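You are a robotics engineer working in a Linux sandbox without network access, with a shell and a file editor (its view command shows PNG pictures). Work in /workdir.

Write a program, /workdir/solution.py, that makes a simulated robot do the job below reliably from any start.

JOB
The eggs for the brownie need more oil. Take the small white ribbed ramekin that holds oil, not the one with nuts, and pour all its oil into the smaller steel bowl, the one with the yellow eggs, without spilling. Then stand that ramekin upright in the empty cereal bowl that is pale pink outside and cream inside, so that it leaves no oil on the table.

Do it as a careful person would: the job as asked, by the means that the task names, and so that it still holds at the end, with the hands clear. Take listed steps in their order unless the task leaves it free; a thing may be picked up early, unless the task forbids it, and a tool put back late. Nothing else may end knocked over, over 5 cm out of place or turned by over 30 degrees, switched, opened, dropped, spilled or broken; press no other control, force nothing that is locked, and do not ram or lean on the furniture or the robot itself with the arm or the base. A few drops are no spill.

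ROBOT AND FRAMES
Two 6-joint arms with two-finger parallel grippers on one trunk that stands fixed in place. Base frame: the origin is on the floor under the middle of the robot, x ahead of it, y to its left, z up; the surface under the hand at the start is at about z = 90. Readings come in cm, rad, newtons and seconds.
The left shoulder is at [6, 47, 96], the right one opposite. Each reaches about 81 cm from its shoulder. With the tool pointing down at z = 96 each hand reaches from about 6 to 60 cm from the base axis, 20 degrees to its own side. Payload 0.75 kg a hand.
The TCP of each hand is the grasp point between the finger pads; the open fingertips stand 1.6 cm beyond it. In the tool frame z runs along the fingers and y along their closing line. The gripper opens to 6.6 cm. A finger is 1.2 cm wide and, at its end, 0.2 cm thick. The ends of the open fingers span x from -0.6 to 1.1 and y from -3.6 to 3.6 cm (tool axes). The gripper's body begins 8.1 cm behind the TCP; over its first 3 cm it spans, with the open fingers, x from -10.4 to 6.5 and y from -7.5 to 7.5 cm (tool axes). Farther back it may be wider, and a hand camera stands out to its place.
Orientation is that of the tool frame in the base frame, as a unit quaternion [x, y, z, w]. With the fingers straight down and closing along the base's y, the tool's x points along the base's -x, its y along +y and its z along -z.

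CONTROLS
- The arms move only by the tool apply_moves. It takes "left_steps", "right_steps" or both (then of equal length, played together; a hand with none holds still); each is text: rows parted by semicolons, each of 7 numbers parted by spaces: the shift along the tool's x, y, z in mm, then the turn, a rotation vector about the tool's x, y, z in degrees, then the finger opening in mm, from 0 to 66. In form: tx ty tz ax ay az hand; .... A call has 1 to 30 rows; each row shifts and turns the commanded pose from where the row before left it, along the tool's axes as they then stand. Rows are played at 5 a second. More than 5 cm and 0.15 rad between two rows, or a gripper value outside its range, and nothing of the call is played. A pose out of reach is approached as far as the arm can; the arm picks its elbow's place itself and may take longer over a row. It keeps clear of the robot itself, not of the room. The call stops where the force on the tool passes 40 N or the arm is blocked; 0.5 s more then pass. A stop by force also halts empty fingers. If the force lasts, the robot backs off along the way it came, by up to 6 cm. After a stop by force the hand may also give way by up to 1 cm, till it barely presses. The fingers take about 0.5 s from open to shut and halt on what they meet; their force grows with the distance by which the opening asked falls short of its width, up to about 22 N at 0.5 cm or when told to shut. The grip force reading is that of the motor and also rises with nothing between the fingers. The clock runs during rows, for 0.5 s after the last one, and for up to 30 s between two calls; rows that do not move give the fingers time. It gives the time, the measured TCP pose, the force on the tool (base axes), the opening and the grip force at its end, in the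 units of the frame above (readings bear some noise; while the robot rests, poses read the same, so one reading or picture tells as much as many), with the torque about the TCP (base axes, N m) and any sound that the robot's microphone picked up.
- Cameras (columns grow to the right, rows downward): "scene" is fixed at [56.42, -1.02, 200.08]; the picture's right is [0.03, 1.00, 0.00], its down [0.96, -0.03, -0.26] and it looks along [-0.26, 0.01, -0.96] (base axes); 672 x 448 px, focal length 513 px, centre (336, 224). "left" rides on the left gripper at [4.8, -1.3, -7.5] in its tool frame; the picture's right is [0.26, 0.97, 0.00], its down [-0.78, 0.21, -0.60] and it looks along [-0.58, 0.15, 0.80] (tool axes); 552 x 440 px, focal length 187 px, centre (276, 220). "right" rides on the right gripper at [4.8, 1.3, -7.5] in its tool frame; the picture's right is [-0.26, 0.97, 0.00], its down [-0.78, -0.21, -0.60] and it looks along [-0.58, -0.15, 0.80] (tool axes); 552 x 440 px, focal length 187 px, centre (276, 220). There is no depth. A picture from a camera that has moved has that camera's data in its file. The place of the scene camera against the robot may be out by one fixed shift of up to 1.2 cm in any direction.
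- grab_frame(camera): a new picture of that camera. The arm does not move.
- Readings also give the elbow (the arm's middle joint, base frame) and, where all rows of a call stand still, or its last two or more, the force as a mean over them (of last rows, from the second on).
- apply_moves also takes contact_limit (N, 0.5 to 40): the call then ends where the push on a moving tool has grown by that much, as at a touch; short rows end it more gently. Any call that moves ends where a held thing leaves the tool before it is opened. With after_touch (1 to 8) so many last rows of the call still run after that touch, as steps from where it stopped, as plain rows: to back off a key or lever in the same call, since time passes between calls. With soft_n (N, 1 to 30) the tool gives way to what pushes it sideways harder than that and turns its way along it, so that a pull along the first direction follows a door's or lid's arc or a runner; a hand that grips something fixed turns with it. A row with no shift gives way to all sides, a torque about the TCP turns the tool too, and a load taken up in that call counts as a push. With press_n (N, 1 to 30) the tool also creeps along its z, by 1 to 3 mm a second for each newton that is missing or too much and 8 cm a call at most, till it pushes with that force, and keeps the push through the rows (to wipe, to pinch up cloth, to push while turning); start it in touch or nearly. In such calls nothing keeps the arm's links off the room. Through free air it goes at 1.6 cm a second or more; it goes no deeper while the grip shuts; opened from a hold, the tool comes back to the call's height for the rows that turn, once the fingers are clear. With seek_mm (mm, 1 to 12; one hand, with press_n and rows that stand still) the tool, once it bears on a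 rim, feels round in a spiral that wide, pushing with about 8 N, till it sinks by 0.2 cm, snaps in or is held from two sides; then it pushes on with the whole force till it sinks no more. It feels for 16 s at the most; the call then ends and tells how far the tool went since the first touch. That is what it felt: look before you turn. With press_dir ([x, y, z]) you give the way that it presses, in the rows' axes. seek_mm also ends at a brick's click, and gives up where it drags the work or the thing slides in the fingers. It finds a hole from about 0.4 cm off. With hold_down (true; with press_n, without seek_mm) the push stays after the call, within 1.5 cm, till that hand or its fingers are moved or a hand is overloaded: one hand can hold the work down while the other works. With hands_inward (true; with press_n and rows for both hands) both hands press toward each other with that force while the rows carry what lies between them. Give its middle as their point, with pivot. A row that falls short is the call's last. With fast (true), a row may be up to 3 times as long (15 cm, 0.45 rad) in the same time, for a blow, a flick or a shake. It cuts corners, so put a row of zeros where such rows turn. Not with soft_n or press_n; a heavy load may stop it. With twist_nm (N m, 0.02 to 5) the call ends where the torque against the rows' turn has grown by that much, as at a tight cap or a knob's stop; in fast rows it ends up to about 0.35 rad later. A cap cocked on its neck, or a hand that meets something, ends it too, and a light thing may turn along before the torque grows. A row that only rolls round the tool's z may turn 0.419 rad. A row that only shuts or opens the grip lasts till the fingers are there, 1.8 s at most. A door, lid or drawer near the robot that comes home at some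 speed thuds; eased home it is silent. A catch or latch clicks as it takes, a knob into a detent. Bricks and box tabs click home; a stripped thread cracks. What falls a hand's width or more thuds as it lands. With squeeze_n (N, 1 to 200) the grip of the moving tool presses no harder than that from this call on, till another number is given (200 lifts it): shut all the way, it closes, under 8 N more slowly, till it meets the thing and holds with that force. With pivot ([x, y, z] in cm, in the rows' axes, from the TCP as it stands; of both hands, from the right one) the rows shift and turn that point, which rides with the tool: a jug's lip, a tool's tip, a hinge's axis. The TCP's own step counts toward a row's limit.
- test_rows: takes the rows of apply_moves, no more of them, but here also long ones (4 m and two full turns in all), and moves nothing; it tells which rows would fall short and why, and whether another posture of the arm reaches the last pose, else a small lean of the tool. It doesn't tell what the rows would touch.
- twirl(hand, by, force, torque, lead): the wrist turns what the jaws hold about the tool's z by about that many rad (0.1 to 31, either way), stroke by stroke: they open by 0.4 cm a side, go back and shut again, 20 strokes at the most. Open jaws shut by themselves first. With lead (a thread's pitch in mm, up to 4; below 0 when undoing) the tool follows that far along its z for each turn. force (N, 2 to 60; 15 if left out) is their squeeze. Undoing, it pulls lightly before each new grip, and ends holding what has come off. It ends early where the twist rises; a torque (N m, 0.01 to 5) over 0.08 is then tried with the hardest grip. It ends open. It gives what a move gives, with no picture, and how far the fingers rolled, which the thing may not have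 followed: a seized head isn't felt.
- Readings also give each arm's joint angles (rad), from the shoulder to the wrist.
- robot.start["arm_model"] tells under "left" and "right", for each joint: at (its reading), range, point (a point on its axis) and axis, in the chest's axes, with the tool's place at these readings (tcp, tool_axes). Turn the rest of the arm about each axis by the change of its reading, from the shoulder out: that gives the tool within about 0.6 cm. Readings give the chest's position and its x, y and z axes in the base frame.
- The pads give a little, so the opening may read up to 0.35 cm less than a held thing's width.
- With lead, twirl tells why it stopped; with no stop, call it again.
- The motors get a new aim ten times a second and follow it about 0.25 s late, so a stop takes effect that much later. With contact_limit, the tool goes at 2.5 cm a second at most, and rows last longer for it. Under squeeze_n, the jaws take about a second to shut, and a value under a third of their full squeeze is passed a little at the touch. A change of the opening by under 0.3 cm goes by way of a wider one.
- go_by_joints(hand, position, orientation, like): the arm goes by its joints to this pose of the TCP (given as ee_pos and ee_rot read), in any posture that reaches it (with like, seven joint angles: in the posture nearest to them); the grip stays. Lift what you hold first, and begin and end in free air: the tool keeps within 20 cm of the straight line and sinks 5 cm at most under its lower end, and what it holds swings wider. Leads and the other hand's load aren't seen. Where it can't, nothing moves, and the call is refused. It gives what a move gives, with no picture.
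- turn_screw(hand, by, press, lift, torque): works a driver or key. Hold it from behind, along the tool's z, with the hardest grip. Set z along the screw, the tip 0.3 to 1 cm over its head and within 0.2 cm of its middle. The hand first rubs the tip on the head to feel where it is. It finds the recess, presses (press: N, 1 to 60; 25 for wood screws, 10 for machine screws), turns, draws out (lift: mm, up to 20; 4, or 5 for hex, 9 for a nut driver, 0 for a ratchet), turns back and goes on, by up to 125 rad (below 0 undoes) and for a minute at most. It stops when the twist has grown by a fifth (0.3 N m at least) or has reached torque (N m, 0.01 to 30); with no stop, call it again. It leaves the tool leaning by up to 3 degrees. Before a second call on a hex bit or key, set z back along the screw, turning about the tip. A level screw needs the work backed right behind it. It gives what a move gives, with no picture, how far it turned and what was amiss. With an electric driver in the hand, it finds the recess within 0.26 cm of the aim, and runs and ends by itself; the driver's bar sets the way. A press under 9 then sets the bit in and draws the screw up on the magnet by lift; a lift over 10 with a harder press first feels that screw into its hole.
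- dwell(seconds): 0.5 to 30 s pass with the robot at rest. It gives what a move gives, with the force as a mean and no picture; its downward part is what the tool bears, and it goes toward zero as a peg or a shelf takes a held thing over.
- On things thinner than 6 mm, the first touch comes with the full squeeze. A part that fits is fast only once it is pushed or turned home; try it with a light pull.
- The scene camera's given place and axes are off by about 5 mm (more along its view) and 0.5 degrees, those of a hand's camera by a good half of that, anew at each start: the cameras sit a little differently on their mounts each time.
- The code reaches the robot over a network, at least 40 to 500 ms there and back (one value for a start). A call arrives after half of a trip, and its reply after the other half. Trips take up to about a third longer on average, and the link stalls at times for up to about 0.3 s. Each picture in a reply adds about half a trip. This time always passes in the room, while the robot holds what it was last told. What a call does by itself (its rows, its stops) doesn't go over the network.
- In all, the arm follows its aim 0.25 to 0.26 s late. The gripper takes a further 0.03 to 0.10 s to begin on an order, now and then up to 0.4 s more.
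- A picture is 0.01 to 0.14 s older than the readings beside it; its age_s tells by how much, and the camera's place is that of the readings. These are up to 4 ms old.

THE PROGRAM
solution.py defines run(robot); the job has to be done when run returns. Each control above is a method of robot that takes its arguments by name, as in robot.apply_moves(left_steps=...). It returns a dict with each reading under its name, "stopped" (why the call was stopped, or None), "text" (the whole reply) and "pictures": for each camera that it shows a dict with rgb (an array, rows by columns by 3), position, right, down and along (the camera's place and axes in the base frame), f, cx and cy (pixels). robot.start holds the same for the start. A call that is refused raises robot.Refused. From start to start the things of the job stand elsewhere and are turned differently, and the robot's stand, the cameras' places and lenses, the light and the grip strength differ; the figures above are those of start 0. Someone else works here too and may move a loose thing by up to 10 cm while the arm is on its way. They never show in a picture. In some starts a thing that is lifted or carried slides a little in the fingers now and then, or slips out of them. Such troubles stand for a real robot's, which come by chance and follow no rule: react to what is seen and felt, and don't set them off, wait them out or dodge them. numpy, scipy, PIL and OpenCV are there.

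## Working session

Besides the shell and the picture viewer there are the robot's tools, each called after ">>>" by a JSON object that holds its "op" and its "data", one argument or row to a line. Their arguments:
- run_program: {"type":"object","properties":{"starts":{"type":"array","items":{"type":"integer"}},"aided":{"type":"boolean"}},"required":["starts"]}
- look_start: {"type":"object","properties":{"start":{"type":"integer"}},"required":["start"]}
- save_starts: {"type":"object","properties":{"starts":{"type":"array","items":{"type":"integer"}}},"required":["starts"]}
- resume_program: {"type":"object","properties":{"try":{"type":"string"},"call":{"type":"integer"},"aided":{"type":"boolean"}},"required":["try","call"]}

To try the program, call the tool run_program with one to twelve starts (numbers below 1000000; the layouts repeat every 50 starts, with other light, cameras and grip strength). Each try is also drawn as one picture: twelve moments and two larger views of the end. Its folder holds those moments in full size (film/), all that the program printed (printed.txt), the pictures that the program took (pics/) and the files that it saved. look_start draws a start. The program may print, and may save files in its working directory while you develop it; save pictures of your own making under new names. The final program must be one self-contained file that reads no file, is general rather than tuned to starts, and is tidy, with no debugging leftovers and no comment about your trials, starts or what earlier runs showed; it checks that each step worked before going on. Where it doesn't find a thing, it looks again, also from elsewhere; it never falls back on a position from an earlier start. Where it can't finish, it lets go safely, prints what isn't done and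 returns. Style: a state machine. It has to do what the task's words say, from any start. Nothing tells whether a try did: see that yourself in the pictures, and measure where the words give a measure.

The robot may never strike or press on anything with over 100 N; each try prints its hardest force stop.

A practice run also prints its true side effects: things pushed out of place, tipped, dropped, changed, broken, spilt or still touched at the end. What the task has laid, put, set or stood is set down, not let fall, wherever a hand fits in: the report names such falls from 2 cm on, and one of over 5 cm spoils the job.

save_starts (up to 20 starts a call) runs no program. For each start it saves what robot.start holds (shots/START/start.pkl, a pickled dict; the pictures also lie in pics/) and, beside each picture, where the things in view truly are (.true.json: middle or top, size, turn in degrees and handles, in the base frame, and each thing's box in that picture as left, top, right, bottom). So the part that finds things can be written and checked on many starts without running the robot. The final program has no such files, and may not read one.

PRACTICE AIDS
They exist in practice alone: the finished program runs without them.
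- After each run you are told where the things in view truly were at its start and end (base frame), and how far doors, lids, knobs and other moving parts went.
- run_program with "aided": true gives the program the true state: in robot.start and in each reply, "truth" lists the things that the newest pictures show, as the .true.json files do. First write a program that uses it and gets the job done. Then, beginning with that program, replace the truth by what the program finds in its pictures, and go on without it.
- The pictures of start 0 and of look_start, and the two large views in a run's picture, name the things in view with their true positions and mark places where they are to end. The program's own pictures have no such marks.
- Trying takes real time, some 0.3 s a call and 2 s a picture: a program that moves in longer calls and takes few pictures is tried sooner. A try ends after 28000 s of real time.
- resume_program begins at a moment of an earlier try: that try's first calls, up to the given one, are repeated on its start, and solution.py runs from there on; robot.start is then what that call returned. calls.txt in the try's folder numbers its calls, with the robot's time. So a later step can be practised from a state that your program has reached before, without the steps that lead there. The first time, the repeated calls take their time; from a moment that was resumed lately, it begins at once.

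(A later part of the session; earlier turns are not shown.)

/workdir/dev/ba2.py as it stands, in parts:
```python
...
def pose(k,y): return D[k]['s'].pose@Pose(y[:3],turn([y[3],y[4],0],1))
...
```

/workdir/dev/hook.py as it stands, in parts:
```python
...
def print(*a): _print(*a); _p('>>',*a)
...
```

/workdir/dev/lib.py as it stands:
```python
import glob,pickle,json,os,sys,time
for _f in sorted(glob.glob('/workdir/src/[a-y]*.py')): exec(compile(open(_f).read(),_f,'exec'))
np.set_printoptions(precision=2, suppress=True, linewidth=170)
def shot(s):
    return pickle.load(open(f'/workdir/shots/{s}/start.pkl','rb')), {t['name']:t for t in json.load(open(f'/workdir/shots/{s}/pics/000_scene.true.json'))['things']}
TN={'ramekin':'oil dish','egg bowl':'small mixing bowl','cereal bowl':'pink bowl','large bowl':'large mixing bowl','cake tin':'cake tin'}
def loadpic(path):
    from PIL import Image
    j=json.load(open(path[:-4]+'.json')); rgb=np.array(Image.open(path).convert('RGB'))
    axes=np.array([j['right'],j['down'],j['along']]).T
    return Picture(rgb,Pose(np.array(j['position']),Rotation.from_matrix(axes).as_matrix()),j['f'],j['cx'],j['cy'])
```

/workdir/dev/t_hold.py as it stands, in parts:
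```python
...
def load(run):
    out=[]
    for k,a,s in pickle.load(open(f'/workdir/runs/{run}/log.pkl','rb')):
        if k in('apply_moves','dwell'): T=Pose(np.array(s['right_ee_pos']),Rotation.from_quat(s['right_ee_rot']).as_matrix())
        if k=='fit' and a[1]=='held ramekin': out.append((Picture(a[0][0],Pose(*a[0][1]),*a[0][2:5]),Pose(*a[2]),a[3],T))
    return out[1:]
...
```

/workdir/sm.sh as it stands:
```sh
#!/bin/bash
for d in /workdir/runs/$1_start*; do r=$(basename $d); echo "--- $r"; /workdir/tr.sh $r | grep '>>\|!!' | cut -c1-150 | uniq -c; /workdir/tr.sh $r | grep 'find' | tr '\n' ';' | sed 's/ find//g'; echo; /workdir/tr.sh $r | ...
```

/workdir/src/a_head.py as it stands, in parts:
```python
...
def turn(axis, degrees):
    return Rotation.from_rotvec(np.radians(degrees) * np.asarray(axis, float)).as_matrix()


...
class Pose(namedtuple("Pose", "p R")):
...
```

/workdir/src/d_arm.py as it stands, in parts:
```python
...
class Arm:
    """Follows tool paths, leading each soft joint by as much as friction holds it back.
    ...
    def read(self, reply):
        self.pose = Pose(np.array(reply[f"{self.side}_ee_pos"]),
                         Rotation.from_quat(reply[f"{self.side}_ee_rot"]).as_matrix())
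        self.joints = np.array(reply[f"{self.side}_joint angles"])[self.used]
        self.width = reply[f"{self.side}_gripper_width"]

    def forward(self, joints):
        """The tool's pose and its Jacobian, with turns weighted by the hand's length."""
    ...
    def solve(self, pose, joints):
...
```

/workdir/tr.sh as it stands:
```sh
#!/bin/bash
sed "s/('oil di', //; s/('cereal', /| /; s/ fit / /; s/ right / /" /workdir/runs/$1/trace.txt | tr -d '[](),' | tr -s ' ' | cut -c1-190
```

>>> {"op": "run_program", "data": {
  "starts": [21,71,22,72,18,154],
  "aided": true
}}

```text
start 21: the program ran to its end; ended at 100 s after 49 calls; force stops 14, the hardest at 40 N; side effects: oil dish tipped; oil dish is still touched; oil dish does not stay where it was left; picture: runs/021_start21/film.png
truly, at the start (base frame, cm): oil dish middle [31.3, 18.7, 92.3], turned -90.0 degrees; small mixing bowl middle [48.2, 18.9, 95.0], turned 90.0 degrees; pink bowl top [58.4, -2.8, 90.7], turned -81.0 degrees; silicone spatula middle [41.5, -39.5, 90.6], turned -178.0 degrees; whisk middle [42.5, -49.0, 92.7], turned 168.0 degrees; fork middle [51.7, 17.1, 95.6], turned 170.0 degrees; cake tin middle [41.5, -23.5, 93.7], turned 90.0 degrees; wooden spoon middle [59.5, -44.5, 90.8], turned 93.0 degrees; serving tray middle [51.9, 32.2, 91.5], turned 90.0 degrees; large mixing bowl middle [52.2, 43.4, 96.1], turned 90.0 degrees; large hanging ring middle [63.2, 33.3, 99.2], turned to 33.0 degrees (shut 8.0, open 100.0)
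truly, at the end (base frame, cm): oil dish middle [44.7, 21.4, 98.9], turned -101.0 degrees; small mixing bowl middle [48.2, 18.9, 95.0], turned 90.0 degrees; pink bowl top [58.4, -2.8, 90.7], turned -81.0 degrees; small hanging ring middle [40.3, 25.1, 96.5], turned to 90.0 degrees (shut 8.0, open 100.0); fork middle [51.6, 17.1, 95.6], turned 170.0 degrees; serving tray middle [51.9, 32.2, 91.5], turned 90.0 degrees; large hanging ring middle [63.2, 33.3, 99.2], turned to 34.1 degrees (shut 8.0, open 100.0); large mixing bowl middle [52.2, 43.4, 96.1], turned 90.0 degrees; cereal bowl middle [58.4, -2.8, 93.1], turned -81.0 degrees; fork middle [57.3, 49.3, 98.0], turned -110.0 degrees; hazelnut dish middle [42.0, 79.5, 92.3], turned 90.0 degrees
truly, parts that move: large hanging ring turns from 8 (shut) to 100 (open) degrees: 33 at the start, 33 to 34.1 on the way, 34.1 at the end; small hanging ring turns from 8 (shut) to 100 (open) degrees: 90 at the start, 90 to 90 on the way, 90 at the end
level: stopped in row 12 (right hand): the force on the tool passed its limit at 40 N (the readings are from after the stop); the commanded pose is now the measured one
level: stopped in row 5 (right hand): the force on the tool passed its limit at 40 N (the readings are from after the stop); the commanded pose is now the measured one
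level: stopped in row 4 (right hand): the force on the tool passed its limit at 40 N (the readings are from after the stop); the commanded pose is now the measured one
level: stopped in row 6 (right hand): the force on the tool passed its limit at 40 N (the readings are from after the stop); the commanded pose is now the measured one
level: stopped in row 4 (right hand): the force on the tool passed its limit at 40 N (the readings are from after the stop); the commanded pose is now the measured one
level: stopped in row 4 (right hand): the force on the tool passed its limit at 40 N (the readings are from after the stop); the commanded pose is now the measured one
level: stopped in row 5 (right hand): the force on the tool passed its limit at 40 N (the readings are from after the stop); the commanded pose is now the measured one
level: stopped in row 5 (right hand): the force on the tool passed its limit at 40 N (the readings are from after the stop); the commanded pose is now the measured one
level: stopped in row 6 (right hand): the force on the tool passed its limit at 40 N (the readings are from after the stop); the commanded pose is now the measured one
level: stopped in row 4 (right hand): the force on the tool passed its limit at 40 N (the readings are from after the stop); the commanded pose is now the measured one
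level: stopped in row 5 (right hand): the force on the tool passed its limit at 40 N (the readings are from after the stop); the commanded pose is now the measured one
level: stopped in row 5 (right hand): the force on the tool passed its limit at 40 N (the readings are from after the stop); the commanded pose is now the measured one
level: stopped in row 4 (right hand): the force on the tool passed its limit at 40 N (the readings are from after the stop); the commanded pose is now the measured one
level: stopped in row 4 (right hand): the force on the tool passed its limit at 40 N (the readings are from after the stop); the commanded pose is now the measured one
Not done: the ramekin was not seen standing upright in the cereal bowl.

start 71: the program ran to its end; ended at 224 s after 107 calls; force stops 9, the hardest at 40 N; side effects: none; picture: runs/021_start71/film.png
truly, at the start (base frame, cm): oil dish middle [31.3, 18.7, 92.3], turned -90.0 degrees; small mixing bowl middle [48.2, 18.9, 95.0], turned 90.0 degrees; pink bowl top [58.4, -2.8, 90.7], turned -81.0 degrees; silicone spatula middle [41.5, -39.5, 90.6], turned -178.0 degrees; whisk middle [42.5, -49.0, 92.7], turned 168.0 degrees; fork middle [51.7, 17.1, 95.6], turned 170.0 degrees; cake tin middle [41.5, -23.5, 93.7], turned 90.0 degrees; wooden spoon middle [59.5, -44.5, 90.8], turned 93.0 degrees; serving tray middle [51.9, 32.2, 91.5], turned 90.0 degrees; large mixing bowl middle [52.2, 43.4, 96.1], turned 90.0 degrees
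truly, at the end (base frame, cm): oil dish middle [58.3, -2.5, 94.1], turned -87.0 degrees; small mixing bowl middle [48.2, 18.9, 95.0], turned 90.0 degrees; pink bowl top [58.1, -3.2, 90.7], turned -77.0 degrees; silicone spatula middle [41.5, -39.5, 90.6], turned -178.0 degrees; whisk middle [42.5, -49.0, 92.7], turned 168.0 degrees; large mixing bowl middle [52.2, 43.4, 96.1], turned 90.0 degrees; fork middle [57.2, 49.2, 97.9], turned -110.0 degrees; cake tin middle [41.5, -23.5, 93.7], turned 90.0 degrees; serving tray middle [51.9, 32.2, 91.5], turned 90.0 degrees; wooden spoon middle [59.5, -44.5, 90.8], turned 93.0 degrees; hazelnut dish middle [42.0, 79.5, 92.3], turned 90.0 degrees; fork middle [51.6, 17.2, 95.6], turned 170.0 degrees
truly, parts that move: small hanging ring turns from 8 (shut) to 100 (open) degrees: 90 at the start, 90 to 90 on the way, 90 at the end; large hanging ring turns from 8 (shut) to 100 (open) degrees: 36 at the start, 36 to 36.5 on the way, 36.5 at the end
level: stopped in row 9 (right hand): the force on the tool passed its limit at 40 N (the readings are from after the stop); the commanded pose is now the measured one
level: stopped in row 4 (right hand): the force on the tool passed its limit at 40 N (the readings are from after the stop); the commanded pose is now the measured one
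level: stopped in row 7 (right hand): the force on the tool passed its limit at 40 N (the readings are from after the stop); the commanded pose is now the measured one
level: stopped in row 5 (right hand): the force on the tool passed its limit at 40 N (the readings are from after the stop); the commanded pose is now the measured one
level: stopped in row 7 (right hand): the force on the tool passed its limit at 40 N (the readings are from after the stop); the commanded pose is now the measured one
level: stopped in row 4 (right hand): the force on the tool passed its limit at 40 N (the readings are from after the stop); the commanded pose is now the measured one
level: stopped in row 5 (right hand): the force on the tool passed its limit at 40 N (the readings are from after the stop); the commanded pose is now the measured one
level: stopped in row 6 (right hand): the force on the tool passed its limit at 40 N (the readings are from after the stop); the commanded pose is now the measured one
level: stopped in row 5 (right hand): the force on the tool passed its limit at 40 N (the readings are from after the stop); the commanded pose is now the measured one
straighten: the hand camera does not show the held ramekin where it should be
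Not done: the ramekin was not seen standing upright in the cereal bowl.

start 22: the program ran to its end; ended at 124 s after 55 calls; force stops 2, the hardest at 40 N; side effects: none; picture: runs/021_start22/film.png
truly, at the start (base frame, cm): oil dish middle [37.2, 6.0, 92.3], turned 90.0 degrees; small mixing bowl middle [53.2, 13.9, 95.0], turned 90.0 degrees; pink bowl top [45.5, -8.9, 90.7], turned 180.0 degrees; silicone spatula middle [46.5, -44.5, 90.6], turned -178.0 degrees; whisk middle [47.5, -54.0, 92.7], turned 168.0 degrees; cake tin middle [46.5, -28.5, 93.7], turned 90.0 degrees; fork middle [56.7, 12.1, 95.6], turned 170.0 degrees; cereal bowl middle [45.5, -8.9, 93.1], turned 180.0 degrees; wooden spoon middle [64.5, -49.5, 90.8], turned 93.0 degrees
truly, at the end (base frame, cm): oil dish middle [45.7, -8.9, 94.0], turned 69.0 degrees; small mixing bowl middle [53.2, 13.9, 95.0], turned 90.0 degrees; pink bowl top [45.5, -8.9, 90.7], turned 179.0 degrees; silicone spatula middle [46.5, -44.5, 90.6], turned -178.0 degrees; whisk middle [47.5, -54.0, 92.7], turned 168.0 degrees; cake tin middle [46.5, -28.5, 93.7], turned 90.0 degrees; large mixing bowl middle [57.2, 38.4, 96.1], turned 90.0 degrees; fork middle [62.3, 44.3, 98.0], turned -110.0 degrees; hazelnut dish middle [47.0, 74.5, 92.3], turned 90.0 degrees; serving tray middle [56.9, 27.2, 91.5], turned 90.0 degrees; wooden spoon middle [64.5, -49.5, 90.8], turned 93.0 degrees; cocoa tin middle [39.0, 85.0, 96.3], turned 75.0 degrees
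truly, parts that move: large hanging ring turns from 8 (shut) to 100 (open) degrees: 33 at the start, 33 to 34.7 on the way, 34.7 at the end; small hanging ring turns from 8 (shut) to 100 (open) degrees: 90 at the start, 90 to 90 on the way, 90 at the end
level: stopped in row 21 (right hand): the force on the tool passed its limit at 40 N (the readings are from after the stop); the commanded pose is now the measured one
level: stopped in row 7 (right hand): the force on the tool passed its limit at 40 N (the readings are from after the stop); the commanded pose is now the measured one

start 72: the program ran to its end; ended at 139 s after 57 calls; force stops 2, the hardest at 40 N; side effects: none; picture: runs/021_start72/film.png
truly, at the start (base frame, cm): oil dish middle [37.2, 6.0, 92.3], turned 90.0 degrees; small mixing bowl middle [53.2, 13.9, 95.0], turned 90.0 degrees; pink bowl top [45.5, -8.9, 90.7], turned 180.0 degrees; silicone spatula middle [46.5, -44.5, 90.6], turned -178.0 degrees; whisk middle [47.5, -54.0, 92.7], turned 168.0 degrees; cake tin middle [46.5, -28.5, 93.7], turned 90.0 degrees; fork middle [56.7, 12.1, 95.6], turned 170.0 degrees; cereal bowl middle [45.5, -8.9, 93.1], turned 180.0 degrees; wooden spoon middle [64.5, -49.5, 90.8], turned 93.0 degrees
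truly, at the end (base frame, cm): oil dish middle [45.3, -8.9, 94.1], turned 71.0 degrees; small mixing bowl middle [53.2, 13.9, 95.0], turned 90.0 degrees; pink bowl top [45.3, -8.9, 90.7], turned 179.0 degrees; silicone spatula middle [46.5, -44.5, 90.6], turned -178.0 degrees; whisk middle [47.5, -54.0, 92.7], turned 168.0 degrees; cake tin middle [46.5, -28.5, 93.7], turned 90.0 degrees; large mixing bowl middle [57.2, 38.4, 96.1], turned 90.0 degrees; fork middle [62.3, 44.3, 98.0], turned -110.0 degrees; hazelnut dish middle [47.0, 74.5, 92.3], turned 90.0 degrees; serving tray middle [56.9, 27.2, 91.5], turned 90.0 degrees; wooden spoon middle [64.5, -49.5, 90.8], turned 93.0 degrees; cocoa tin middle [39.0, 85.0, 96.3], turned 75.0 degrees
truly, parts that move: large hanging ring turns from 8 (shut) to 100 (open) degrees: 33 at the start, 33 to 34.9 on the way, 34.9 at the end; split ring turns from -70 (shut) to 70 (open) degrees: 0 at the start, 0 to 0 on the way, 0 at the end; small hanging ring turns from 8 (shut) to 100 (open) degrees: 90 at the start, 90 to 90 on the way, 90 at the end
aim: stopped in row 4 (right hand): the force on the tool passed its limit at 40 N (the readings are from after the stop); the commanded pose is now the measured one
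aim: stopped in row 3 (right hand): the force on the tool passed its limit at 40 N (the readings are from after the stop); the commanded pose is now the measured one

start 18: the program ran to its end; ended at 138 s after 52 calls; force stops 0; side effects: none; picture: runs/021_start18/film.png
truly, at the start (base frame, cm): oil dish middle [30.7, 10.5, 92.3], turned -5.0 degrees; small mixing bowl middle [48.2, 13.9, 95.0], turned 90.0 degrees; pink bowl top [40.3, -6.8, 90.7], turned -176.0 degrees; silicone spatula middle [41.5, -44.5, 90.6], turned -178.0 degrees; whisk middle [42.5, -54.0, 92.7], turned 168.0 degrees; large mixing bowl middle [52.2, 38.4, 96.1], turned 90.0 degrees; cake tin middle [41.5, -28.5, 93.7], turned 90.0 degrees; fork middle [57.3, 44.4, 98.0], turned -111.0 degrees; small hanging ring middle [40.3, 20.1, 96.5], turned to 90.0 degrees (shut 8.0, open 100.0); hazelnut dish middle [42.0, 74.5, 92.3], turned 90.0 degrees; wooden spoon middle [59.5, -49.5, 90.8], turned 93.0 degrees; serving tray middle [51.9, 27.2, 91.5], turned 90.0 degrees; lid middle [34.0, 85.0, 102.0], turned 75.0 degrees; large hanging ring middle [63.2, 28.3, 99.2], turned to 33.0 degrees (shut 8.0, open 100.0); cocoa tin middle [34.0, 85.0, 96.3], turned 75.0 degrees
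truly, at the end (base frame, cm): oil dish middle [40.7, -7.2, 94.1], turned -20.0 degrees; small mixing bowl middle [48.2, 13.9, 95.0], turned 90.0 degrees; pink bowl top [40.4, -7.0, 90.7], turned -173.0 degrees; silicone spatula middle [41.5, -44.5, 90.6], turned -178.0 degrees; large mixing bowl middle [52.2, 38.4, 96.1], turned 90.0 degrees; whisk middle [42.5, -54.0, 92.7], turned 168.0 degrees; fork middle [57.3, 44.3, 98.0], turned -110.0 degrees; cake tin middle [41.5, -28.5, 93.7], turned 90.0 degrees; small hanging ring middle [40.3, 20.1, 96.5], turned to 90.0 degrees (shut 8.0, open 100.0); hazelnut dish middle [42.0, 74.5, 92.3], turned 90.0 degrees; serving tray middle [51.9, 27.2, 91.5], turned 90.0 degrees; lid middle [34.0, 85.0, 102.0], turned 75.0 degrees; wooden spoon middle [59.5, -49.5, 90.8], turned 93.0 degrees; large hanging ring middle [63.2, 28.4, 99.2], turned to 34.9 degrees (shut 8.0, open 100.0); cocoa tin middle [34.0, 85.0, 96.3], turned 75.0 degrees
truly, parts that move: small hanging ring turns from 8 (shut) to 100 (open) degrees: 90 at the start, 90 to 90 on the way, 90 at the end; large hanging ring turns from 8 (shut) to 100 (open) degrees: 33 at the start, 33 to 34.9 on the way, 34.9 at the end

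start 154: the program ran to its end; ended at 120 s after 48 calls; force stops 0; side effects: none; picture: runs/021_start154/film.png
truly, at the start (base frame, cm): oil dish middle [30.0, -1.2, 92.3], turned 91.0 degrees; small mixing bowl middle [48.2, 8.9, 95.0], turned 90.0 degrees; pink bowl top [57.3, -12.4, 90.7], turned 169.0 degrees; silicone spatula middle [41.5, -49.5, 90.6], turned -178.0 degrees; cake tin middle [41.5, -33.5, 93.7], turned 90.0 degrees; whisk middle [42.5, -59.0, 92.7], turned 168.0 degrees; large mixing bowl middle [52.2, 33.4, 96.1], turned 90.0 degrees; fork middle [57.3, 39.4, 98.0], turned -111.0 degrees; hazelnut dish middle [42.0, 69.5, 92.3], turned 90.0 degrees; lid middle [34.0, 80.0, 102.0], turned 75.0 degrees; small hanging ring middle [40.3, 15.1, 96.5], turned to 90.0 degrees (shut 8.0, open 100.0); cocoa tin middle [34.0, 80.0, 96.3], turned 75.0 degrees; wooden spoon middle [59.5, -54.5, 90.8], turned 93.0 degrees; serving tray middle [51.9, 22.2, 91.5], turned 90.0 degrees; large hanging ring middle [63.2, 23.3, 99.2], turned to 33.0 degrees (shut 8.0, open 100.0)
truly, at the end (base frame, cm): oil dish middle [57.1, -12.4, 94.1], turned 79.0 degrees; small mixing bowl middle [48.2, 8.9, 95.0], turned 90.0 degrees; pink bowl top [57.2, -12.4, 90.7], turned 169.0 degrees; silicone spatula middle [41.5, -49.5, 90.6], turned -178.0 degrees; cake tin middle [41.5, -33.5, 93.7], turned 90.0 degrees; large mixing bowl middle [52.2, 33.4, 96.1], turned 90.0 degrees; fork middle [57.3, 39.3, 98.0], turned -110.0 degrees; whisk middle [42.5, -59.0, 92.7], turned 168.0 degrees; hazelnut dish middle [42.0, 69.5, 92.3], turned 90.0 degrees; lid middle [34.0, 80.0, 102.0], turned 75.0 degrees; small hanging ring middle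 [40.3, 15.1, 96.5], turned to 90.0 degrees (shut 8.0, open 100.0); cocoa tin middle [34.0, 80.0, 96.3], turned 75.0 degrees; wooden spoon middle [59.5, -54.5, 90.8], turned 93.0 degrees; serving tray middle [51.9, 22.2, 91.5], turned 90.0 degrees; large hanging ring middle [63.2, 23.4, 99.2], turned to 34.9 degrees (shut 8.0, open 100.0)
truly, parts that move: small hanging ring turns from 8 (shut) to 100 (open) degrees: 90 at the start, 90 to 90 on the way, 90 at the end; large hanging ring turns from 8 (shut) to 100 (open) degrees: 33 at the start, 33 to 34.9 on the way, 34.9 at the end; split ring turns from -70 (shut) to 70 (open) degrees: 0 at the start, 0 to 0 on the way, 0 at the end
```

```bash
cd /workdir && ./sm.sh 021 | cut -c1-400
```

```text
--- 021_start154
 egg 49. 8.4; full 30.8 -2. ; cere 58.2 -13.2; full 31. -1.8; full 31. -1.8; egg 49. 8.; cere 58.2 -13.2;
 fing.80 full.57 full.61 held.64 held.63 held.64 held.62 held.66 held.63 cere.66 held.62 cere.63 empt.53 empt.53 empt.53
hold 0.22 4.03 -0.89 -1.3 -1.8;hold -0.09 4.15 -0.61 -14.5 -1.5;
 pic 40 57.4 -12.5 94.1 1 | 57.3 -12.4 93.1 0; pic 42 57.3 -12.5 94.0 2 | 57.2 -12.4 93.1 0; pic 44 57.1 -12.4 94.1 2 | 57.2 -12.4 93.1 0;
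--- 021_start18
 cere 39.6 -7.4; full 30. 9.6; egg 47.4 13.2; full 30. 9.6; full 30. 9.6; egg 47.6 13.4; cere 39.4 -7.4;
 fing.85 full.57 full.59 held.67 held.66 held.64 held.66 held.71 held.66 cere.66 held.63 cere.62 empt.67
hold 0.23 4.09 -0.87 -1.5 -2.8;hold 0.18 4.05 -0.86 -2.9 -2.5;
 pic 46 40.8 -7.3 94.3 1 | 40.5 -7.0 93.2 3; pic 48 40.8 -7.3 94.1 8 | 40.5 -7.1 93.1 0; pic 50 40.7 -7.2 94.1 7 | 40.4 -7.0 93.1 0;
--- 021_start21
      1 !! 36 't: 81.4' 'stops so far: 1 the hardest at 40 N' 'stopped in row 12 right hand: the force on the tool passed its limit at 40 N the readings are f
      1 >> level: stopped in row 12 right hand: the force on the tool passed its limit at 40 N the readings are from after the stop; the commanded pose is now
      1 !! 37 't: 82.8' 'stops so far: 2 the hardest at 40 N' 'stopped in row 5 right hand: the force on the tool passed its limit at 40 N the readings are fr
      1 >> level: stopped in row 5 right hand: the force on the tool passed its limit at 40 N the readings are from after the stop; the commanded pose is now 
      1 !! 38 't: 84.1' 'stops so far: 3 the hardest at 40 N' 'stopped in row 4 right hand: the force on the tool passed its limit at 40 N the readings are fr
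      1 >> level: stopped in row 4 right hand: the force on the tool passed its limit at 40 N the readings are from after the stop; the commanded pose is now 
      1 !! 39 't: 85.8' 'stops so far: 4 the hardest at 40 N' 'stopped in row 6 right hand: the force on the tool passed its limit at 40 N the readings are fr
      1 >> level: stopped in row 6 right hand: the force on the tool passed its limit at 40 N the readings are from after the stop; the commanded pose is now 
      1 !! 40 't: 87.1' 'stops so far: 5 the hardest at 40 N' 'stopped in row 4 right hand: the force on the tool passed its limit at 40 N the readings are fr
      1 >> level: stopped in row 4 right hand: the force on the tool passed its limit at 40 N the readings are from after the stop; the commanded pose is now 
      1 !! 41 't: 88.5' 'stops so far: 6 the hardest at 40 N' 'stopped in row 4 right hand: the force on the tool passed its limit at 40 N the readings are fr
      1 >> level: stopped in row 4 right hand: the force on the tool passed its limit at 40 N the readings are from after the stop; the commanded pose is now 
      1 !! 42 't: 90.0' 'stops so far: 7 the hardest at 40 N' 'stopped in row 5 right hand: the force on the tool passed its limit at 40 N the readings are fr
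      1 >> level: stopped in row 5 right hand: the force on the tool passed its limit at 40 N the readings are from after the stop; the commanded pose is now 
      1 !! 43 't: 91.7' 'stops so far: 8 the hardest at 40 N' 'stopped in row 5 right hand: the force on the tool passed its limit at 40 N the readings are fr
      1 >> level: stopped in row 5 right hand: the force on the tool passed its limit at 40 N the readings are from after the stop; the commanded pose is now 
      1 !! 44 't: 93.3' 'stops so far: 9 the hardest at 40 N' 'stopped in row 6 right hand: the force on the tool passed its limit at 40 N the readings are fr
      1 >> level: stopped in row 6 right hand: the force on the tool passed its limit at 40 N the readings are from after the stop; the commanded pose is now 
      1 !! 45 't: 94.7' 'stops so far: 10 the hardest at 40 N' 'stopped in row 4 right hand: the force on the tool passed its limit at 40 N the readings are f
      1 >> level: stopped in row 4 right hand: the force on the tool passed its limit at 40 N the readings are from after the stop; the commanded pose is now 
      1 !! 46 't: 96.2' 'stops so far: 11 the hardest at 40 N' 'stopped in row 5 right hand: the force on the tool passed its limit at 40 N the readings are f
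      1 >> level: stopped in row 5 right hand: the force on the tool passed its limit at 40 N the readings are from after the stop; the commanded pose is now 
      1 !! 47 't: 97.6' 'stops so far: 12 the hardest at 40 N' 'stopped in row 5 right hand: the force on the tool passed its limit at 40 N the readings are f
      1 >> level: stopped in row 5 right hand: the force on the tool passed its limit at 40 N the readings are from after the stop; the commanded pose is now 
      1 !! 48 't: 99.0' 'stops so far: 13 the hardest at 40 N' 'stopped in row 4 right hand: the force on the tool passed its limit at 40 N the readings are f
      1 >> level: stopped in row 4 right hand: the force on the tool passed its limit at 40 N the readings are from after the stop; the commanded pose is now 
      1 !! 49 't: 100.3' 'stops so far: 14 the hardest at 40 N' 'stopped in row 4 right hand: the force on the tool passed its limit at 40 N the readings are 
      1 >> level: stopped in row 4 right hand: the force on the tool passed its limit at 40 N the readings are from after the stop; the commanded pose is now 
      1 >> Not done: the ramekin was not seen standing upright in the cereal bowl.
 full 31. 19.; cere 58.4 -2.4; egg 48.2 19.4; full 31.2 19. ; full 31. 19.; egg 48.4 19.4;
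 fing.88 full.65 full.67 held.66 held.64 held.62 held.69 held.68
hold 0.15 4.03 -0.5 7.6 0.3;hold 0.04 4.17 -0.42 2.7 1.8;

--- 021_start22
      1 !! 35 't: 82.0' 'stops so far: 1 the hardest at 40 N' 'stopped in row 21 right hand: the force on the tool passed its limit at 40 N the readings are f
      1 >> level: stopped in row 21 right hand: the force on the tool passed its limit at 40 N the readings are from after the stop; the commanded pose is now
      1 !! 36 't: 84.0' 'stops so far: 2 the hardest at 40 N' 'stopped in row 7 right hand: the force on the tool passed its limit at 40 N the readings are fr
      1 >> level: stopped in row 7 right hand: the force on the tool passed its limit at 40 N the readings are from after the stop; the commanded pose is now 
 egg 53.6 14.4; cere 45.6 -8.4; full 37.6 6.4; full 37.6 6.4; full 37.6 6.4; egg 53.6 14.6; cere 45.8 -8.4; cere 45.8 -8.4;
 fing.84 full.63 full.60 held.60 held.59 held.62 held.59 held.60 held.63 cere.70 held.58 cere.69 empt.70
hold 0.24 3.99 -0.63 10.7 -2.5;hold 0.32 4. -0.79 7.3 -2.5;
 pic 49 45.9 -9.0 94.3 1 | 45.5 -8.9 93.1 0; pic 51 45.7 -9.0 94.1 4 | 45.4 -8.9 93.1 0; pic 53 45.7 -8.9 94.0 4 | 45.5 -8.9 93.1 0;
--- 021_start71
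      1 !! 39 't: 92.1' 'stops so far: 1 the hardest at 40 N' 'stopped in row 9 right hand: the force on the tool passed its limit at 40 N the readings are fr
      1 >> level: stopped in row 9 right hand: the force on the tool passed its limit at 40 N the readings are from after the stop; the commanded pose is now 
      1 !! 40 't: 93.5' 'stops so far: 2 the hardest at 40 N' 'stopped in row 4 right hand: the force on the tool passed its limit at 40 N the readings are fr
      1 >> level: stopped in row 4 right hand: the force on the tool passed its limit at 40 N the readings are from after the stop; the commanded pose is now 
      1 !! 41 't: 95.5' 'stops so far: 3 the hardest at 40 N' 'stopped in row 7 right hand: the force on the tool passed its limit at 40 N the readings are fr
      1 >> level: stopped in row 7 right hand: the force on the tool passed its limit at 40 N the readings are from after the stop; the commanded pose is now 
      1 !! 42 't: 97.1' 'stops so far: 4 the hardest at 40 N' 'stopped in row 5 right hand: the force on the tool passed its limit at 40 N the readings are fr
      1 >> level: stopped in row 5 right hand: the force on the tool passed its limit at 40 N the readings are from after the stop; the commanded pose is now 
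      1 !! 43 't: 99.1' 'stops so far: 5 the hardest at 40 N' 'stopped in row 7 right hand: the force on the tool passed its limit at 40 N the readings are fr
      1 >> level: stopped in row 7 right hand: the force on the tool passed its limit at 40 N the readings are from after the stop; the commanded pose is now 
      1 !! 44 't: 100.5' 'stops so far: 6 the hardest at 40 N' 'stopped in row 4 right hand: the force on the tool passed its limit at 40 N the readings are f
      1 >> level: stopped in row 4 right hand: the force on the tool passed its limit at 40 N the readings are from after the stop; the commanded pose is now 
      1 !! 45 't: 102.0' 'stops so far: 7 the hardest at 40 N' 'stopped in row 5 right hand: the force on the tool passed its limit at 40 N the readings are f
      1 >> level: stopped in row 5 right hand: the force on the tool passed its limit at 40 N the readings are from after the stop; the commanded pose is now 
      1 !! 46 't: 103.9' 'stops so far: 8 the hardest at 40 N' 'stopped in row 6 right hand: the force on the tool passed its limit at 40 N the readings are f
      1 >> level: stopped in row 6 right hand: the force on the tool passed its limit at 40 N the readings are from after the stop; the commanded pose is now 
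      1 !! 47 't: 105.5' 'stops so far: 9 the hardest at 40 N' 'stopped in row 5 right hand: the force on the tool passed its limit at 40 N the readings are f
      1 >> level: stopped in row 5 right hand: the force on the tool passed its limit at 40 N the readings are from after the stop; the commanded pose is now 
      1 >> straighten: the hand camera does not show the held ramekin where it should be
      1 >> Not done: the ramekin was not seen standing upright in the cereal bowl.
 egg 49.2 18.6; full 32.2 18.4; cere 59. -3.2; full 32.4 18.4; full 32.4 18.2; egg 49.2 18.6; cere 59.2 -3.2;
 fing.80 full.64 full.65 held.55 held.55 held.55 held.58 held.58 held.64 held.67 held.64 cere.68 held.61 cere.67 empt.60 held.43 held.43 held.39 empt.62 held.42 held.42 held.42
hold 0.67 3.83 -0.88 13.3 -1.1;>> straighten: the hand camera does not show the held ramekin where it should be;
 pic 61 58.5 -2.5 94.1 10 | 58.4 -2.8 93.1 0; pic 63 58.5 -2.4 94.0 8 | 58.3 -2.8 93.1 0; pic 65 58.5 -2.4 94.0 8 | 58.3 -2.8 93.1 0; pic 77 58.6 -2.8 95.2 4 | 58.5 -2.6 93.1 0; pic 82 58.2 -3.0 94.1 12 | 58.1 -3.4 93.1 0; pic 84 58.2 -3.0 94.1 10 | 58.1 -3.4 93.1 0; pic 86 58.2 -3.0 94.1 10 | 58.1 -3.4 93.1 0; pic 97 58.3 -3.4 95.4 7 | 58.1 -3.3 93.1 0; pic 102 58.4 -2.4 94.2 20 | 58.1 -3.2 93.1 
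--- 021_start72
      1 !! 35 't: 92.4' 'stops so far: 1 the hardest at 40 N' 'stopped in row 4 right hand: the force on the tool passed its limit at 40 N the readings are fr
      1 >> aim: stopped in row 4 right hand: the force on the tool passed its limit at 40 N the readings are from after the stop; the commanded pose is now th
      1 !! 38 't: 94.7' 'stops so far: 2 the hardest at 40 N' 'stopped in row 3 right hand: the force on the tool passed its limit at 40 N the readings are fr
      1 >> aim: stopped in row 3 right hand: the force on the tool passed its limit at 40 N the readings are from after the stop; the commanded pose is now th
 egg 52.6 13.8; cere 45.4 -9. ; full 36.8 5.6; full 36.8 5.8; full None; egg 52.8 13.8; cere 45.4 -9.2; cere 45.4 -9. ; cere 45.4 -9. ; cere 45.4 -9. ; cere 45.4 -9. ;
 fing.78 full.57 full.61 held.54 held.54 held.54 held.56 held.59 held.56 held.59 held.58 cere.63 held.59 cere.64 empt.75
hold 0.35 4. -0.94 7. -2.8;hold 0.38 4. -0.93 5.9 -2.2;
 pic 51 45.5 -9.0 94.1 1 | 45.5 -8.9 93.1 0; pic 53 45.4 -8.9 94.1 1 | 45.4 -8.9 93.1 0; pic 55 45.3 -8.9 94.1 0 | 45.3 -8.9 93.1 0;
```

```bash
cd /workdir && sed -i "s/grep '>>\\\\|!!' | cut -c1-150 | uniq -c/grep '>>' | sed 's,stopped in row [0-9]* right hand: ,,' | cut -c1-70 | uniq -c/" sm.sh && cat > dev/st.py <<'E'
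exec(open('/workdir/dev/lib.py').read())
np.set_printoptions(precision=3)
L=pickle.load(open(f'/workdir/runs/{sys.argv[1]}/log.pkl','rb')); a,b=int(sys.argv[2]),int(sys.argv[3]); mx=int(sys.argv[4]) if len(sys.argv)>4 else 99
class R: start=L[0][2]
A=Arm(R,'right'); cmd=A.pose; n=0; q=A.joints
for k,kw,r in L[1:]:
    if k=='fit': continue
    n+=1
    if k!='apply_moves' or 'right_steps' not in kw: continue
    import re
    m=re.search(r'row (\d+)',r['stopped'] or ''); last=int(m.group(1)) if m else 99
    for i,row in enumerate(kw['right_steps'].split(';')):
        v=np.array(row.split(),float); cmd=cmd@Pose(v[:3]/10,turn(v[3:6],1.0))
        if a<=n<=b and i<min(last,mx): q=A.solve(cmd,q); print('   ',i+1,q)
    A.read(r); q=A.joints
    if r['stopped']: cmd=A.pose
    if a-1<=n<=b: print(n,'meas',A.joints,'F',r['right_force'],'T',r['right_torque'],A.pose.p,'STOP' if r['stopped'] else '')
E
python dev/st.py 021_start21 36 38; python dev/st.py 021_start72 35 38; python dev/st.py 021_start22 35 36 | tail -22
```

```text
    1 [0.845 0.986 0.469 2.033 0.527 0.146]
    2 [0.848 0.986 0.468 2.034 0.539 0.098]
    3 [0.854 0.983 0.466 2.007 0.545 0.032]
    4 [ 0.871  0.976  0.467  1.96   0.477 -0.024]
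    5 [ 0.888  0.968  0.467  1.903  0.432 -0.071]
    6 [ 0.906  0.959  0.467  1.835  0.386 -0.106]
    7 [ 0.928  0.95   0.467  1.778  0.324 -0.148]
    8 [ 0.951  0.943  0.467  1.711  0.259 -0.179]
    9 [ 0.975  0.936  0.467  1.601  0.197 -0.16 ]
    10 [ 0.997  0.93   0.467  1.402  0.142 -0.06 ]
    11 [1.017 0.925 0.467 1.066 0.107 0.177]
    12 [1.02  0.921 0.467 0.989 0.156 0.147]
36 meas [1.002 1.038 0.463 1.22  0.145 0.093] F [-8.2, -3.7, 9.0] T [0.04, -0.05, -0.34] [ 46.08  20.66 108.59] STOP
    1 [1.006 0.985 0.45  1.213 0.143 0.068]
    2 [1.01  0.971 0.441 1.125 0.143 0.123]
    3 [1.015 0.953 0.441 1.028 0.144 0.177]
    4 [1.02  0.936 0.436 0.909 0.168 0.228]
    5 [1.018 0.932 0.436 0.889 0.207 0.138]
37 meas [1.009 1.038 0.468 1.213 0.141 0.014] F [-0.4, 0.5, -0.2] T [-0.08, -0.1, -0.16] [ 45.66  20.92 108.41] STOP
    1 [ 1.01   0.984  0.453  1.2    0.152 -0.003]
    2 [1.012 0.969 0.446 1.114 0.16  0.056]
    3 [1.015 0.951 0.445 1.018 0.169 0.115]
    4 [1.018 0.932 0.439 0.901 0.188 0.177]
38 meas [ 1.009  1.037  0.473  1.182  0.159 -0.019] F [1.4, -0.6, 1.2] T [-0.24, 0.08, 0.38] [ 45.39  21.02 107.95] STOP
    1 [ 1.014  0.689  0.544  0.053  1.15  -0.103]
    2 [ 1.014  0.671  0.553  0.052  1.157 -0.103]
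    3 [ 1.014  0.652  0.553  0.068  1.176 -0.095]
    4 [ 1.014  0.627  0.553  0.068  1.201 -0.094]
35 meas [ 1.018  0.74   0.52   0.044  1.18  -0.087] F [-18.2, -30.8, -16.7] T [0.42, -0.04, 0.06] [ 40.09   9.63 108.08] STOP
    1 [ 1.014  0.67   0.539  0.068  1.178 -0.096]
    2 [ 1.014  0.655  0.543  0.068  1.188 -0.095]
    3 [ 1.015  0.635  0.543  0.067  1.207 -0.094]
38 meas [ 1.018  0.724  0.527  0.063  1.185 -0.086] F [-18.8, -29.9, -17.7] T [0.41, -0.09, 0.04] [ 39.63   9.52 108.72] STOP
    9 [ 0.859  0.94   0.49   1.566  0.372 -0.235]
    10 [ 0.875  0.938  0.49   1.517  0.346 -0.299]
    11 [ 0.892  0.937  0.49   1.467  0.31  -0.361]
    12 [ 0.908  0.936  0.491  1.395  0.281 -0.401]
    13 [ 0.921  0.934  0.49   1.293  0.26  -0.411]
    14 [ 0.931  0.931  0.49   1.171  0.268 -0.389]
    15 [ 0.935  0.925  0.49   1.064  0.303 -0.396]
    16 [ 0.933  0.917  0.49   0.969  0.343 -0.41 ]
    17 [ 0.932  0.906  0.491  0.881  0.394 -0.424]
    18 [ 0.931  0.892  0.49   0.781  0.459 -0.408]
    19 [ 0.942  0.863  0.49   0.602  0.548 -0.291]
    20 [ 0.953  0.832  0.49   0.447  0.651 -0.191]
    21 [ 0.965  0.803  0.49   0.33   0.759 -0.129]
35 meas [ 0.942  0.923  0.492  0.545  0.595 -0.248] F [-1.1, -1.9, 1.5] T [-0.25, 0.11, 0.15] [ 45.33  17.1  107.1 ] STOP
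    1 [ 0.947  0.869  0.489  0.534  0.611 -0.245]
    2 [ 0.95   0.85   0.491  0.49   0.633 -0.217]
    3 [ 0.955  0.827  0.487  0.421  0.673 -0.175]
    4 [ 0.967  0.8    0.486  0.314  0.777 -0.122]
    5 [ 0.98   0.778  0.486  0.225  0.881 -0.089]
    6 [ 0.992  0.759  0.486  0.151  0.982 -0.072]
    7 [ 1.001  0.746  0.486  0.102  1.053 -0.066]
36 meas [ 0.981  0.803  0.499  0.211  0.883 -0.075] F [-18.3, -24.8, -10.1] T [-0.31, 0.19, 0.04] [ 42.74  13.71 109.34] STOP
```

```bash
cd /workdir && cat > dev/st2.py <<'E'
exec(open('/workdir/dev/lib.py').read())
np.set_printoptions(precision=3)
for run in sys.argv[1:]:
  L=pickle.load(open(f'/workdir/runs/{run}/log.pkl','rb')); print(run)
  class R: start=L[0][2]
  A=Arm(R,'right'); cmd=A.pose; n=0
  for k,kw,r in L[1:]:
    if k=='fit': continue
    n+=1
    if k=='grab_frame' or 'left_steps' in kw: continue
    for i,row in enumerate(kw['right_steps'].split(';') if k=='apply_moves' else []):
        v=np.array(row.split(),float); cmd=cmd@Pose(v[:3]/10,turn(v[3:6],1.0))
    A.read(r)
    if r['stopped']: cmd=A.pose
    T,J=A.forward(A.joints); ax=(J[3:]/A.hand_length).T
    tau=(J[:3].T-np.cross(ax,A.hand_length*T.axis))[:3]/100@np.array(r['right_force'])
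    if 20<n<40: print(n,k[:5],'q',A.joints[1:3],'ik(pose)-q',(A.solve(A.pose,A.joints)-A.joints)[1:3],'cmd-q',(A.solve(cmd,A.joints)-A.joints)[1:3],'tau',tau[1:].round(1),'|F| %.0f'%np.linalg.norm(r['right_force']),'STOP' if r['stopped'] else '')
E
python dev/st2.py 021_start21 021_start72 021_start22
```

```text
021_start21
21 apply q [0.569 0.892] ik(pose)-q [ 0.001 -0.001] cmd-q [-0.06  -0.002] tau [6.2 1.8] |F| 17 
22 apply q [0.569 0.962] ik(pose)-q [ 0.003 -0.005] cmd-q [-0.034 -0.008] tau [ 2.4 -1. ] |F| 20 
24 apply q [0.513 0.955] ik(pose)-q [ 0.003 -0.003] cmd-q [-0.03  -0.017] tau [2.7 1.9] |F| 7 
25 apply q [0.506 0.527] ik(pose)-q [ 0.001 -0.001] cmd-q [-0.048 -0.02 ] tau [6.3 3.3] |F| 11 
26 apply q [0.752 0.52 ] ik(pose)-q [-0.002  0.006] cmd-q [-0.008 -0.003] tau [-1.3 -0.9] |F| 5 
28 apply q [0.822 0.517] ik(pose)-q [ 0.001 -0.002] cmd-q [-0.016  0.006] tau [-1.6  0.2] |F| 20 
30 apply q [0.949 0.51 ] ik(pose)-q [ 0.004 -0.006] cmd-q [-0.018  0.008] tau [-5.  -1.6] |F| 22 
31 apply q [0.967 0.511] ik(pose)-q [ 0.003 -0.005] cmd-q [-0.017  0.006] tau [-5.2 -2.4] |F| 10 
33 apply q [1.035 0.487] ik(pose)-q [ 0.004 -0.006] cmd-q [-0.023  0.024] tau [-4.5 -1.2] |F| 25 
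34 dwell q [1.038 0.489] ik(pose)-q [ 0.001 -0.003] cmd-q [-0.026  0.022] tau [ 0.4 -0.1] |F| 8 
36 apply q [1.038 0.463] ik(pose)-q [ 0.005 -0.008] cmd-q [ 0.005 -0.008] tau [-6.2 -2.9] |F| 13 STOP
37 apply q [1.038 0.468] ik(pose)-q [ 0.005 -0.01 ] cmd-q [ 0.005 -0.01 ] tau [0.1 0.1] |F| 1 STOP
38 apply q [1.037 0.473] ik(pose)-q [ 0.002 -0.003] cmd-q [ 0.002 -0.003] tau [-0.7 -0.4] |F| 2 STOP
39 apply q [1.035 0.469] ik(pose)-q [ 0.002 -0.002] cmd-q [ 0.002 -0.002] tau [-1.9 -0.8] |F| 4 STOP
021_start72
21 apply q [0.532 0.939] ik(pose)-q [-0.001  0.004] cmd-q [-0.009 -0.005] tau [-1.1  2.1] |F| 24 
22 apply q [0.527 0.503] ik(pose)-q [-0.002  0.005] cmd-q [-0.053  0.008] tau [5.  3.2] |F| 17 
23 apply q [0.775 0.517] ik(pose)-q [-0.004  0.008] cmd-q [-0.018  0.01 ] tau [-1.3  0.2] |F| 19 
25 apply q [0.831 0.517] ik(pose)-q [-0.005  0.011] cmd-q [-0.026  0.017] tau [-0.7 -1.1] |F| 16 
27 apply q [0.934 0.534] ik(pose)-q [-0.004  0.01 ] cmd-q [-0.019  0.01 ] tau [-4.  -1.2] |F| 17 
28 apply q [0.949 0.538] ik(pose)-q [-0.004  0.008] cmd-q [-0.02   0.006] tau [-6.3 -2.5] |F| 16 
30 apply q [1.009 0.536] ik(pose)-q [-0.004  0.007] cmd-q [-0.022  0.019] tau [-3.5 -0.8] |F| 20 
31 dwell q [1.011 0.532] ik(pose)-q [-0.005  0.01 ] cmd-q [-0.024  0.023] tau [-2.9 -0.7] |F| 14 
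33 apply q [0.761 0.522] ik(pose)-q [-0.008  0.015] cmd-q [-0.067  0.023] tau [4.5 2.9] |F| 15 
35 apply q [0.74 0.52] ik(pose)-q [-0.003  0.006] cmd-q [-0.003  0.006] tau [-0.9  1.5] |F| 39 STOP
38 apply q [0.724 0.527] ik(pose)-q [-0.002  0.005] cmd-q [-0.002  0.005] tau [-0.5  1.7] |F| 40 STOP
021_start22
21 apply q [0.386 1.239] ik(pose)-q [-0.    -0.002] cmd-q [-0.052 -0.013] tau [5.2 3.6] |F| 12 
23 apply q [0.534 0.955] ik(pose)-q [ 0.002 -0.003] cmd-q [-0.003 -0.018] tau [-0.8  3.2] |F| 32 
24 apply q [0.527 0.52 ] ik(pose)-q [ 0. -0.] cmd-q [-0.041 -0.017] tau [4.2 2.7] |F| 15 
25 apply q [0.787 0.508] ik(pose)-q [ 0.001 -0.001] cmd-q [-0.017  0.015] tau [-1.6 -0.2] |F| 14 
27 apply q [0.846 0.513] ik(pose)-q [ 0.001 -0.003] cmd-q [-0.015  0.005] tau [-2.4 -0.2] |F| 21 
29 apply q [0.953 0.527] ik(pose)-q [ 0.003 -0.007] cmd-q [-0.01  -0.005] tau [-4.3 -1.6] |F| 14 
30 apply q [0.965 0.494] ik(pose)-q [ 0.001 -0.002] cmd-q [-0.046  0.   ] tau [4. 2.] |F| 7 
32 apply q [1.031 0.497] ik(pose)-q [ 0.002 -0.003] cmd-q [-0.012  0.006] tau [-1.8 -0.6] |F| 7 
33 dwell q [1.033 0.497] ik(pose)-q [ 0.001 -0.002] cmd-q [-0.014  0.006] tau [-1.2 -0.3] |F| 7 
35 apply q [0.923 0.492] ik(pose)-q [ 0.001 -0.001] cmd-q [ 0.001 -0.001] tau [-1.3 -0.5] |F| 3 STOP
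36 apply q [0.803 0.499] ik(pose)-q [-0.     0.002] cmd-q [-0.     0.002] tau [-2.   0.5] |F| 32 STOP
39 apply q [0.515 0.569] ik(pose)-q [ 0.001 -0.003] cmd-q [-0.005 -0.073] tau [5.8 2.4] |F| 13 
```

```bash
cd /workdir && cat > dev/st3.py <<'E'
exec(open('/workdir/dev/lib.py').read())
out=[]
for f in sorted(glob.glob('/workdir/runs/0[12]*/log.pkl')):
    L=pickle.load(open(f,'rb')); q=None; stops=0; F=[]
    for i,(k,kw,r) in enumerate(L):
        if k=='dwell' and q is None:
            q=np.delete(r['right_joint angles'],2); fd=r['right_force']
            F=[round(float(np.linalg.norm(x[2]['right_force']))) for x in L[i-8:i+7] if x[0]=='apply_moves']
        if k=='apply_moves' and r['stopped'] and 'force' in r['stopped']: stops+=1
    if q is not None: out.append((q[2],f.split('/')[-2],q,fd,stops,F))
for o in sorted(out,key=lambda o:o[0])[:32]: print(*o[1:])
E
python dev/st3.py
```

```text
021_start21 [0.84 1.04 0.49 2.   0.51 0.21] [3.1, 6.8, 0.7] 14 [20, 22, 10, 25, 13, 1, 2, 4]
017_start68 [0.73 1.03 0.49 1.95 0.8  0.25] [-6.5, -4.6, 0.8] 0 [22, 4, 6, 9, 12, 9, 13]
021_start22 [0.75 1.03 0.5  1.95 0.54 0.24] [-5.6, -4.2, 0.7] 2 [21, 14, 7, 7, 3, 32]
017_start112 [0.76 1.02 0.5  1.96 0.79 0.25] [-3.6, -3.5, 0.8] 0 [30, 7, 7, 6, 11, 12, 14]
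021_start71 [0.84 1.05 0.5  2.07 0.58 0.14] [-7.1, -9.2, -1.8] 9 [17, 8, 15, 9, 4, 10, 12, 9]
021_start18 [0.74 1.03 0.5  1.94 0.8  0.25] [-3.8, -1.4, 0.5] 0 [18, 16, 11, 3, 18, 8, 9]
013_start15 [0.63 1.04 0.5  2.02 0.91 0.24] [-10.3, -7.1, -0.9] 0 [9, 7, 27, 18, 17, 9]
017_start118 [0.73 1.03 0.5  1.98 0.83 0.21] [0.7, 1.5, 1.4] 0 [30, 4, 6, 6, 30, 9, 17]
020_start71 [0.83 1.03 0.5  2.04 0.61 0.17] [0.4, 0.7, 1.1] 14 [19, 21, 2, 5, 9, 7, 4, 5]
020_start21 [0.82 1.04 0.51 2.08 0.68 0.14] [-5.9, -5.4, 2.5] 3 [25, 2, 8, 9, 38, 14, 20, 9]
017_start62 [0.75 1.02 0.51 1.95 0.79 0.25] [-6.5, -5.7, 0.3] 0 [32, 7, 26, 13, 12, 15, 22]
018_start12 [0.77 1.02 0.52 2.   0.78 0.19] [-7.3, -6.7, 0.5] 0 [11, 5, 25, 11, 16, 10, 10]
013_start12 [0.76 1.02 0.53 1.97 0.81 0.21] [-6.4, -5.2, 1.1] 0 [22, 9, 7, 8, 20, 24]
021_start72 [0.74 1.01 0.53 2.   0.55 0.18] [-10.2, -9.4, 2.1] 2 [16, 17, 16, 20, 15, 39]
011_start18 [0.73 1.   0.56 1.98 0.82 0.22] [-4.6, -2.9, 1.0] 0 [26, 22, 5, 5, 9, 34]
017_start50 [0.72 0.97 0.63 2.   0.86 0.16] [-1.6, -0.7, 2.1] 0 [24, 31, 8, 12, 10, 8, 18]
017_start65 [0.65 0.97 0.65 2.09 0.88 0.15] [1.6, 1.9, 1.1] 0 [28, 23, 11, 9, 25, 21, 19]
017_start51 [0.64 0.96 0.67 2.07 0.88 0.14] [-16.7, -12.5, -0.9] 0 [21, 8, 19, 31, 11, 11, 18]
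016_start103 [0.6  0.96 0.69 2.06 0.97 0.11] [-13.1, -8.0, 0.2] 0 [7, 13, 10, 21, 24, 9, 5]
017_start58 [0.64 0.94 0.71 2.05 0.89 0.14] [-2.1, -0.7, 0.1] 0 [11, 24, 19, 2, 13, 13, 22]
013_start8 [0.64 0.92 0.72 2.05 0.84 0.12] [-7.4, -5.3, 1.3] 0 [20, 16, 27, 10, 20, 10]
011_start0 [0.71 0.93 0.72 2.03 0.88 0.13] [-8.8, -7.4, -0.8] 0 [10, 18, 6, 13, 22, 17]
015_start16 [0.63 0.93 0.74 2.08 0.9  0.1 ] [-7.9, -5.6, 1.0] 0 [11, 3, 3, 13, 9, 9, 9]
017_start116 [0.62 0.9  0.76 2.06 0.88 0.09] [-12.8, -10.2, -0.5] 0 [3, 3, 7, 15, 15, 28, 19]
013_start19 [0.65 0.91 0.76 2.06 1.06 0.1 ] [-8.8, -6.3, 0.9] 0 [14, 7, 19, 26, 24, 30]
018_start154 [0.66 0.92 0.77 2.09 1.06 0.1 ] [2.1, 1.4, 0.1] 0 [5, 18, 6, 10, 14, 20, 10]
010_start3 [0.61 0.94 0.77 2.11 0.94 0.09] [-4.4, -2.7, 0.9] 0 [12, 4, 7, 6, 12, 10]
015_start53 [0.62 0.89 0.8  2.07 0.89 0.06] [-11.3, -7.0, 0.4] 0 [13, 7, 20, 17, 10, 10, 17]
011_start1 [0.64 0.89 0.81 2.12 0.87 0.07] [-10.3, -6.4, 0.6] 0 [7, 8, 30, 5, 11, 21]
014_start10 [0.66 0.85 0.86 2.06 1.05 0.06] [-2.0, -0.7, 1.4] 0 [23, 5, 18, 6, 9, 27, 18]
014_start13 [0.66 0.84 0.9  2.11 1.03 0.04] [-3.7, -2.5, 1.0] 0 [4, 25, 26, 2, 24, 10]
010_start5 [0.61 0.89 0.91 2.13 1.18 0.03] [-5.3, -4.4, 4.9] 0 [2, 6, 24, 9, 9, 9]
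```

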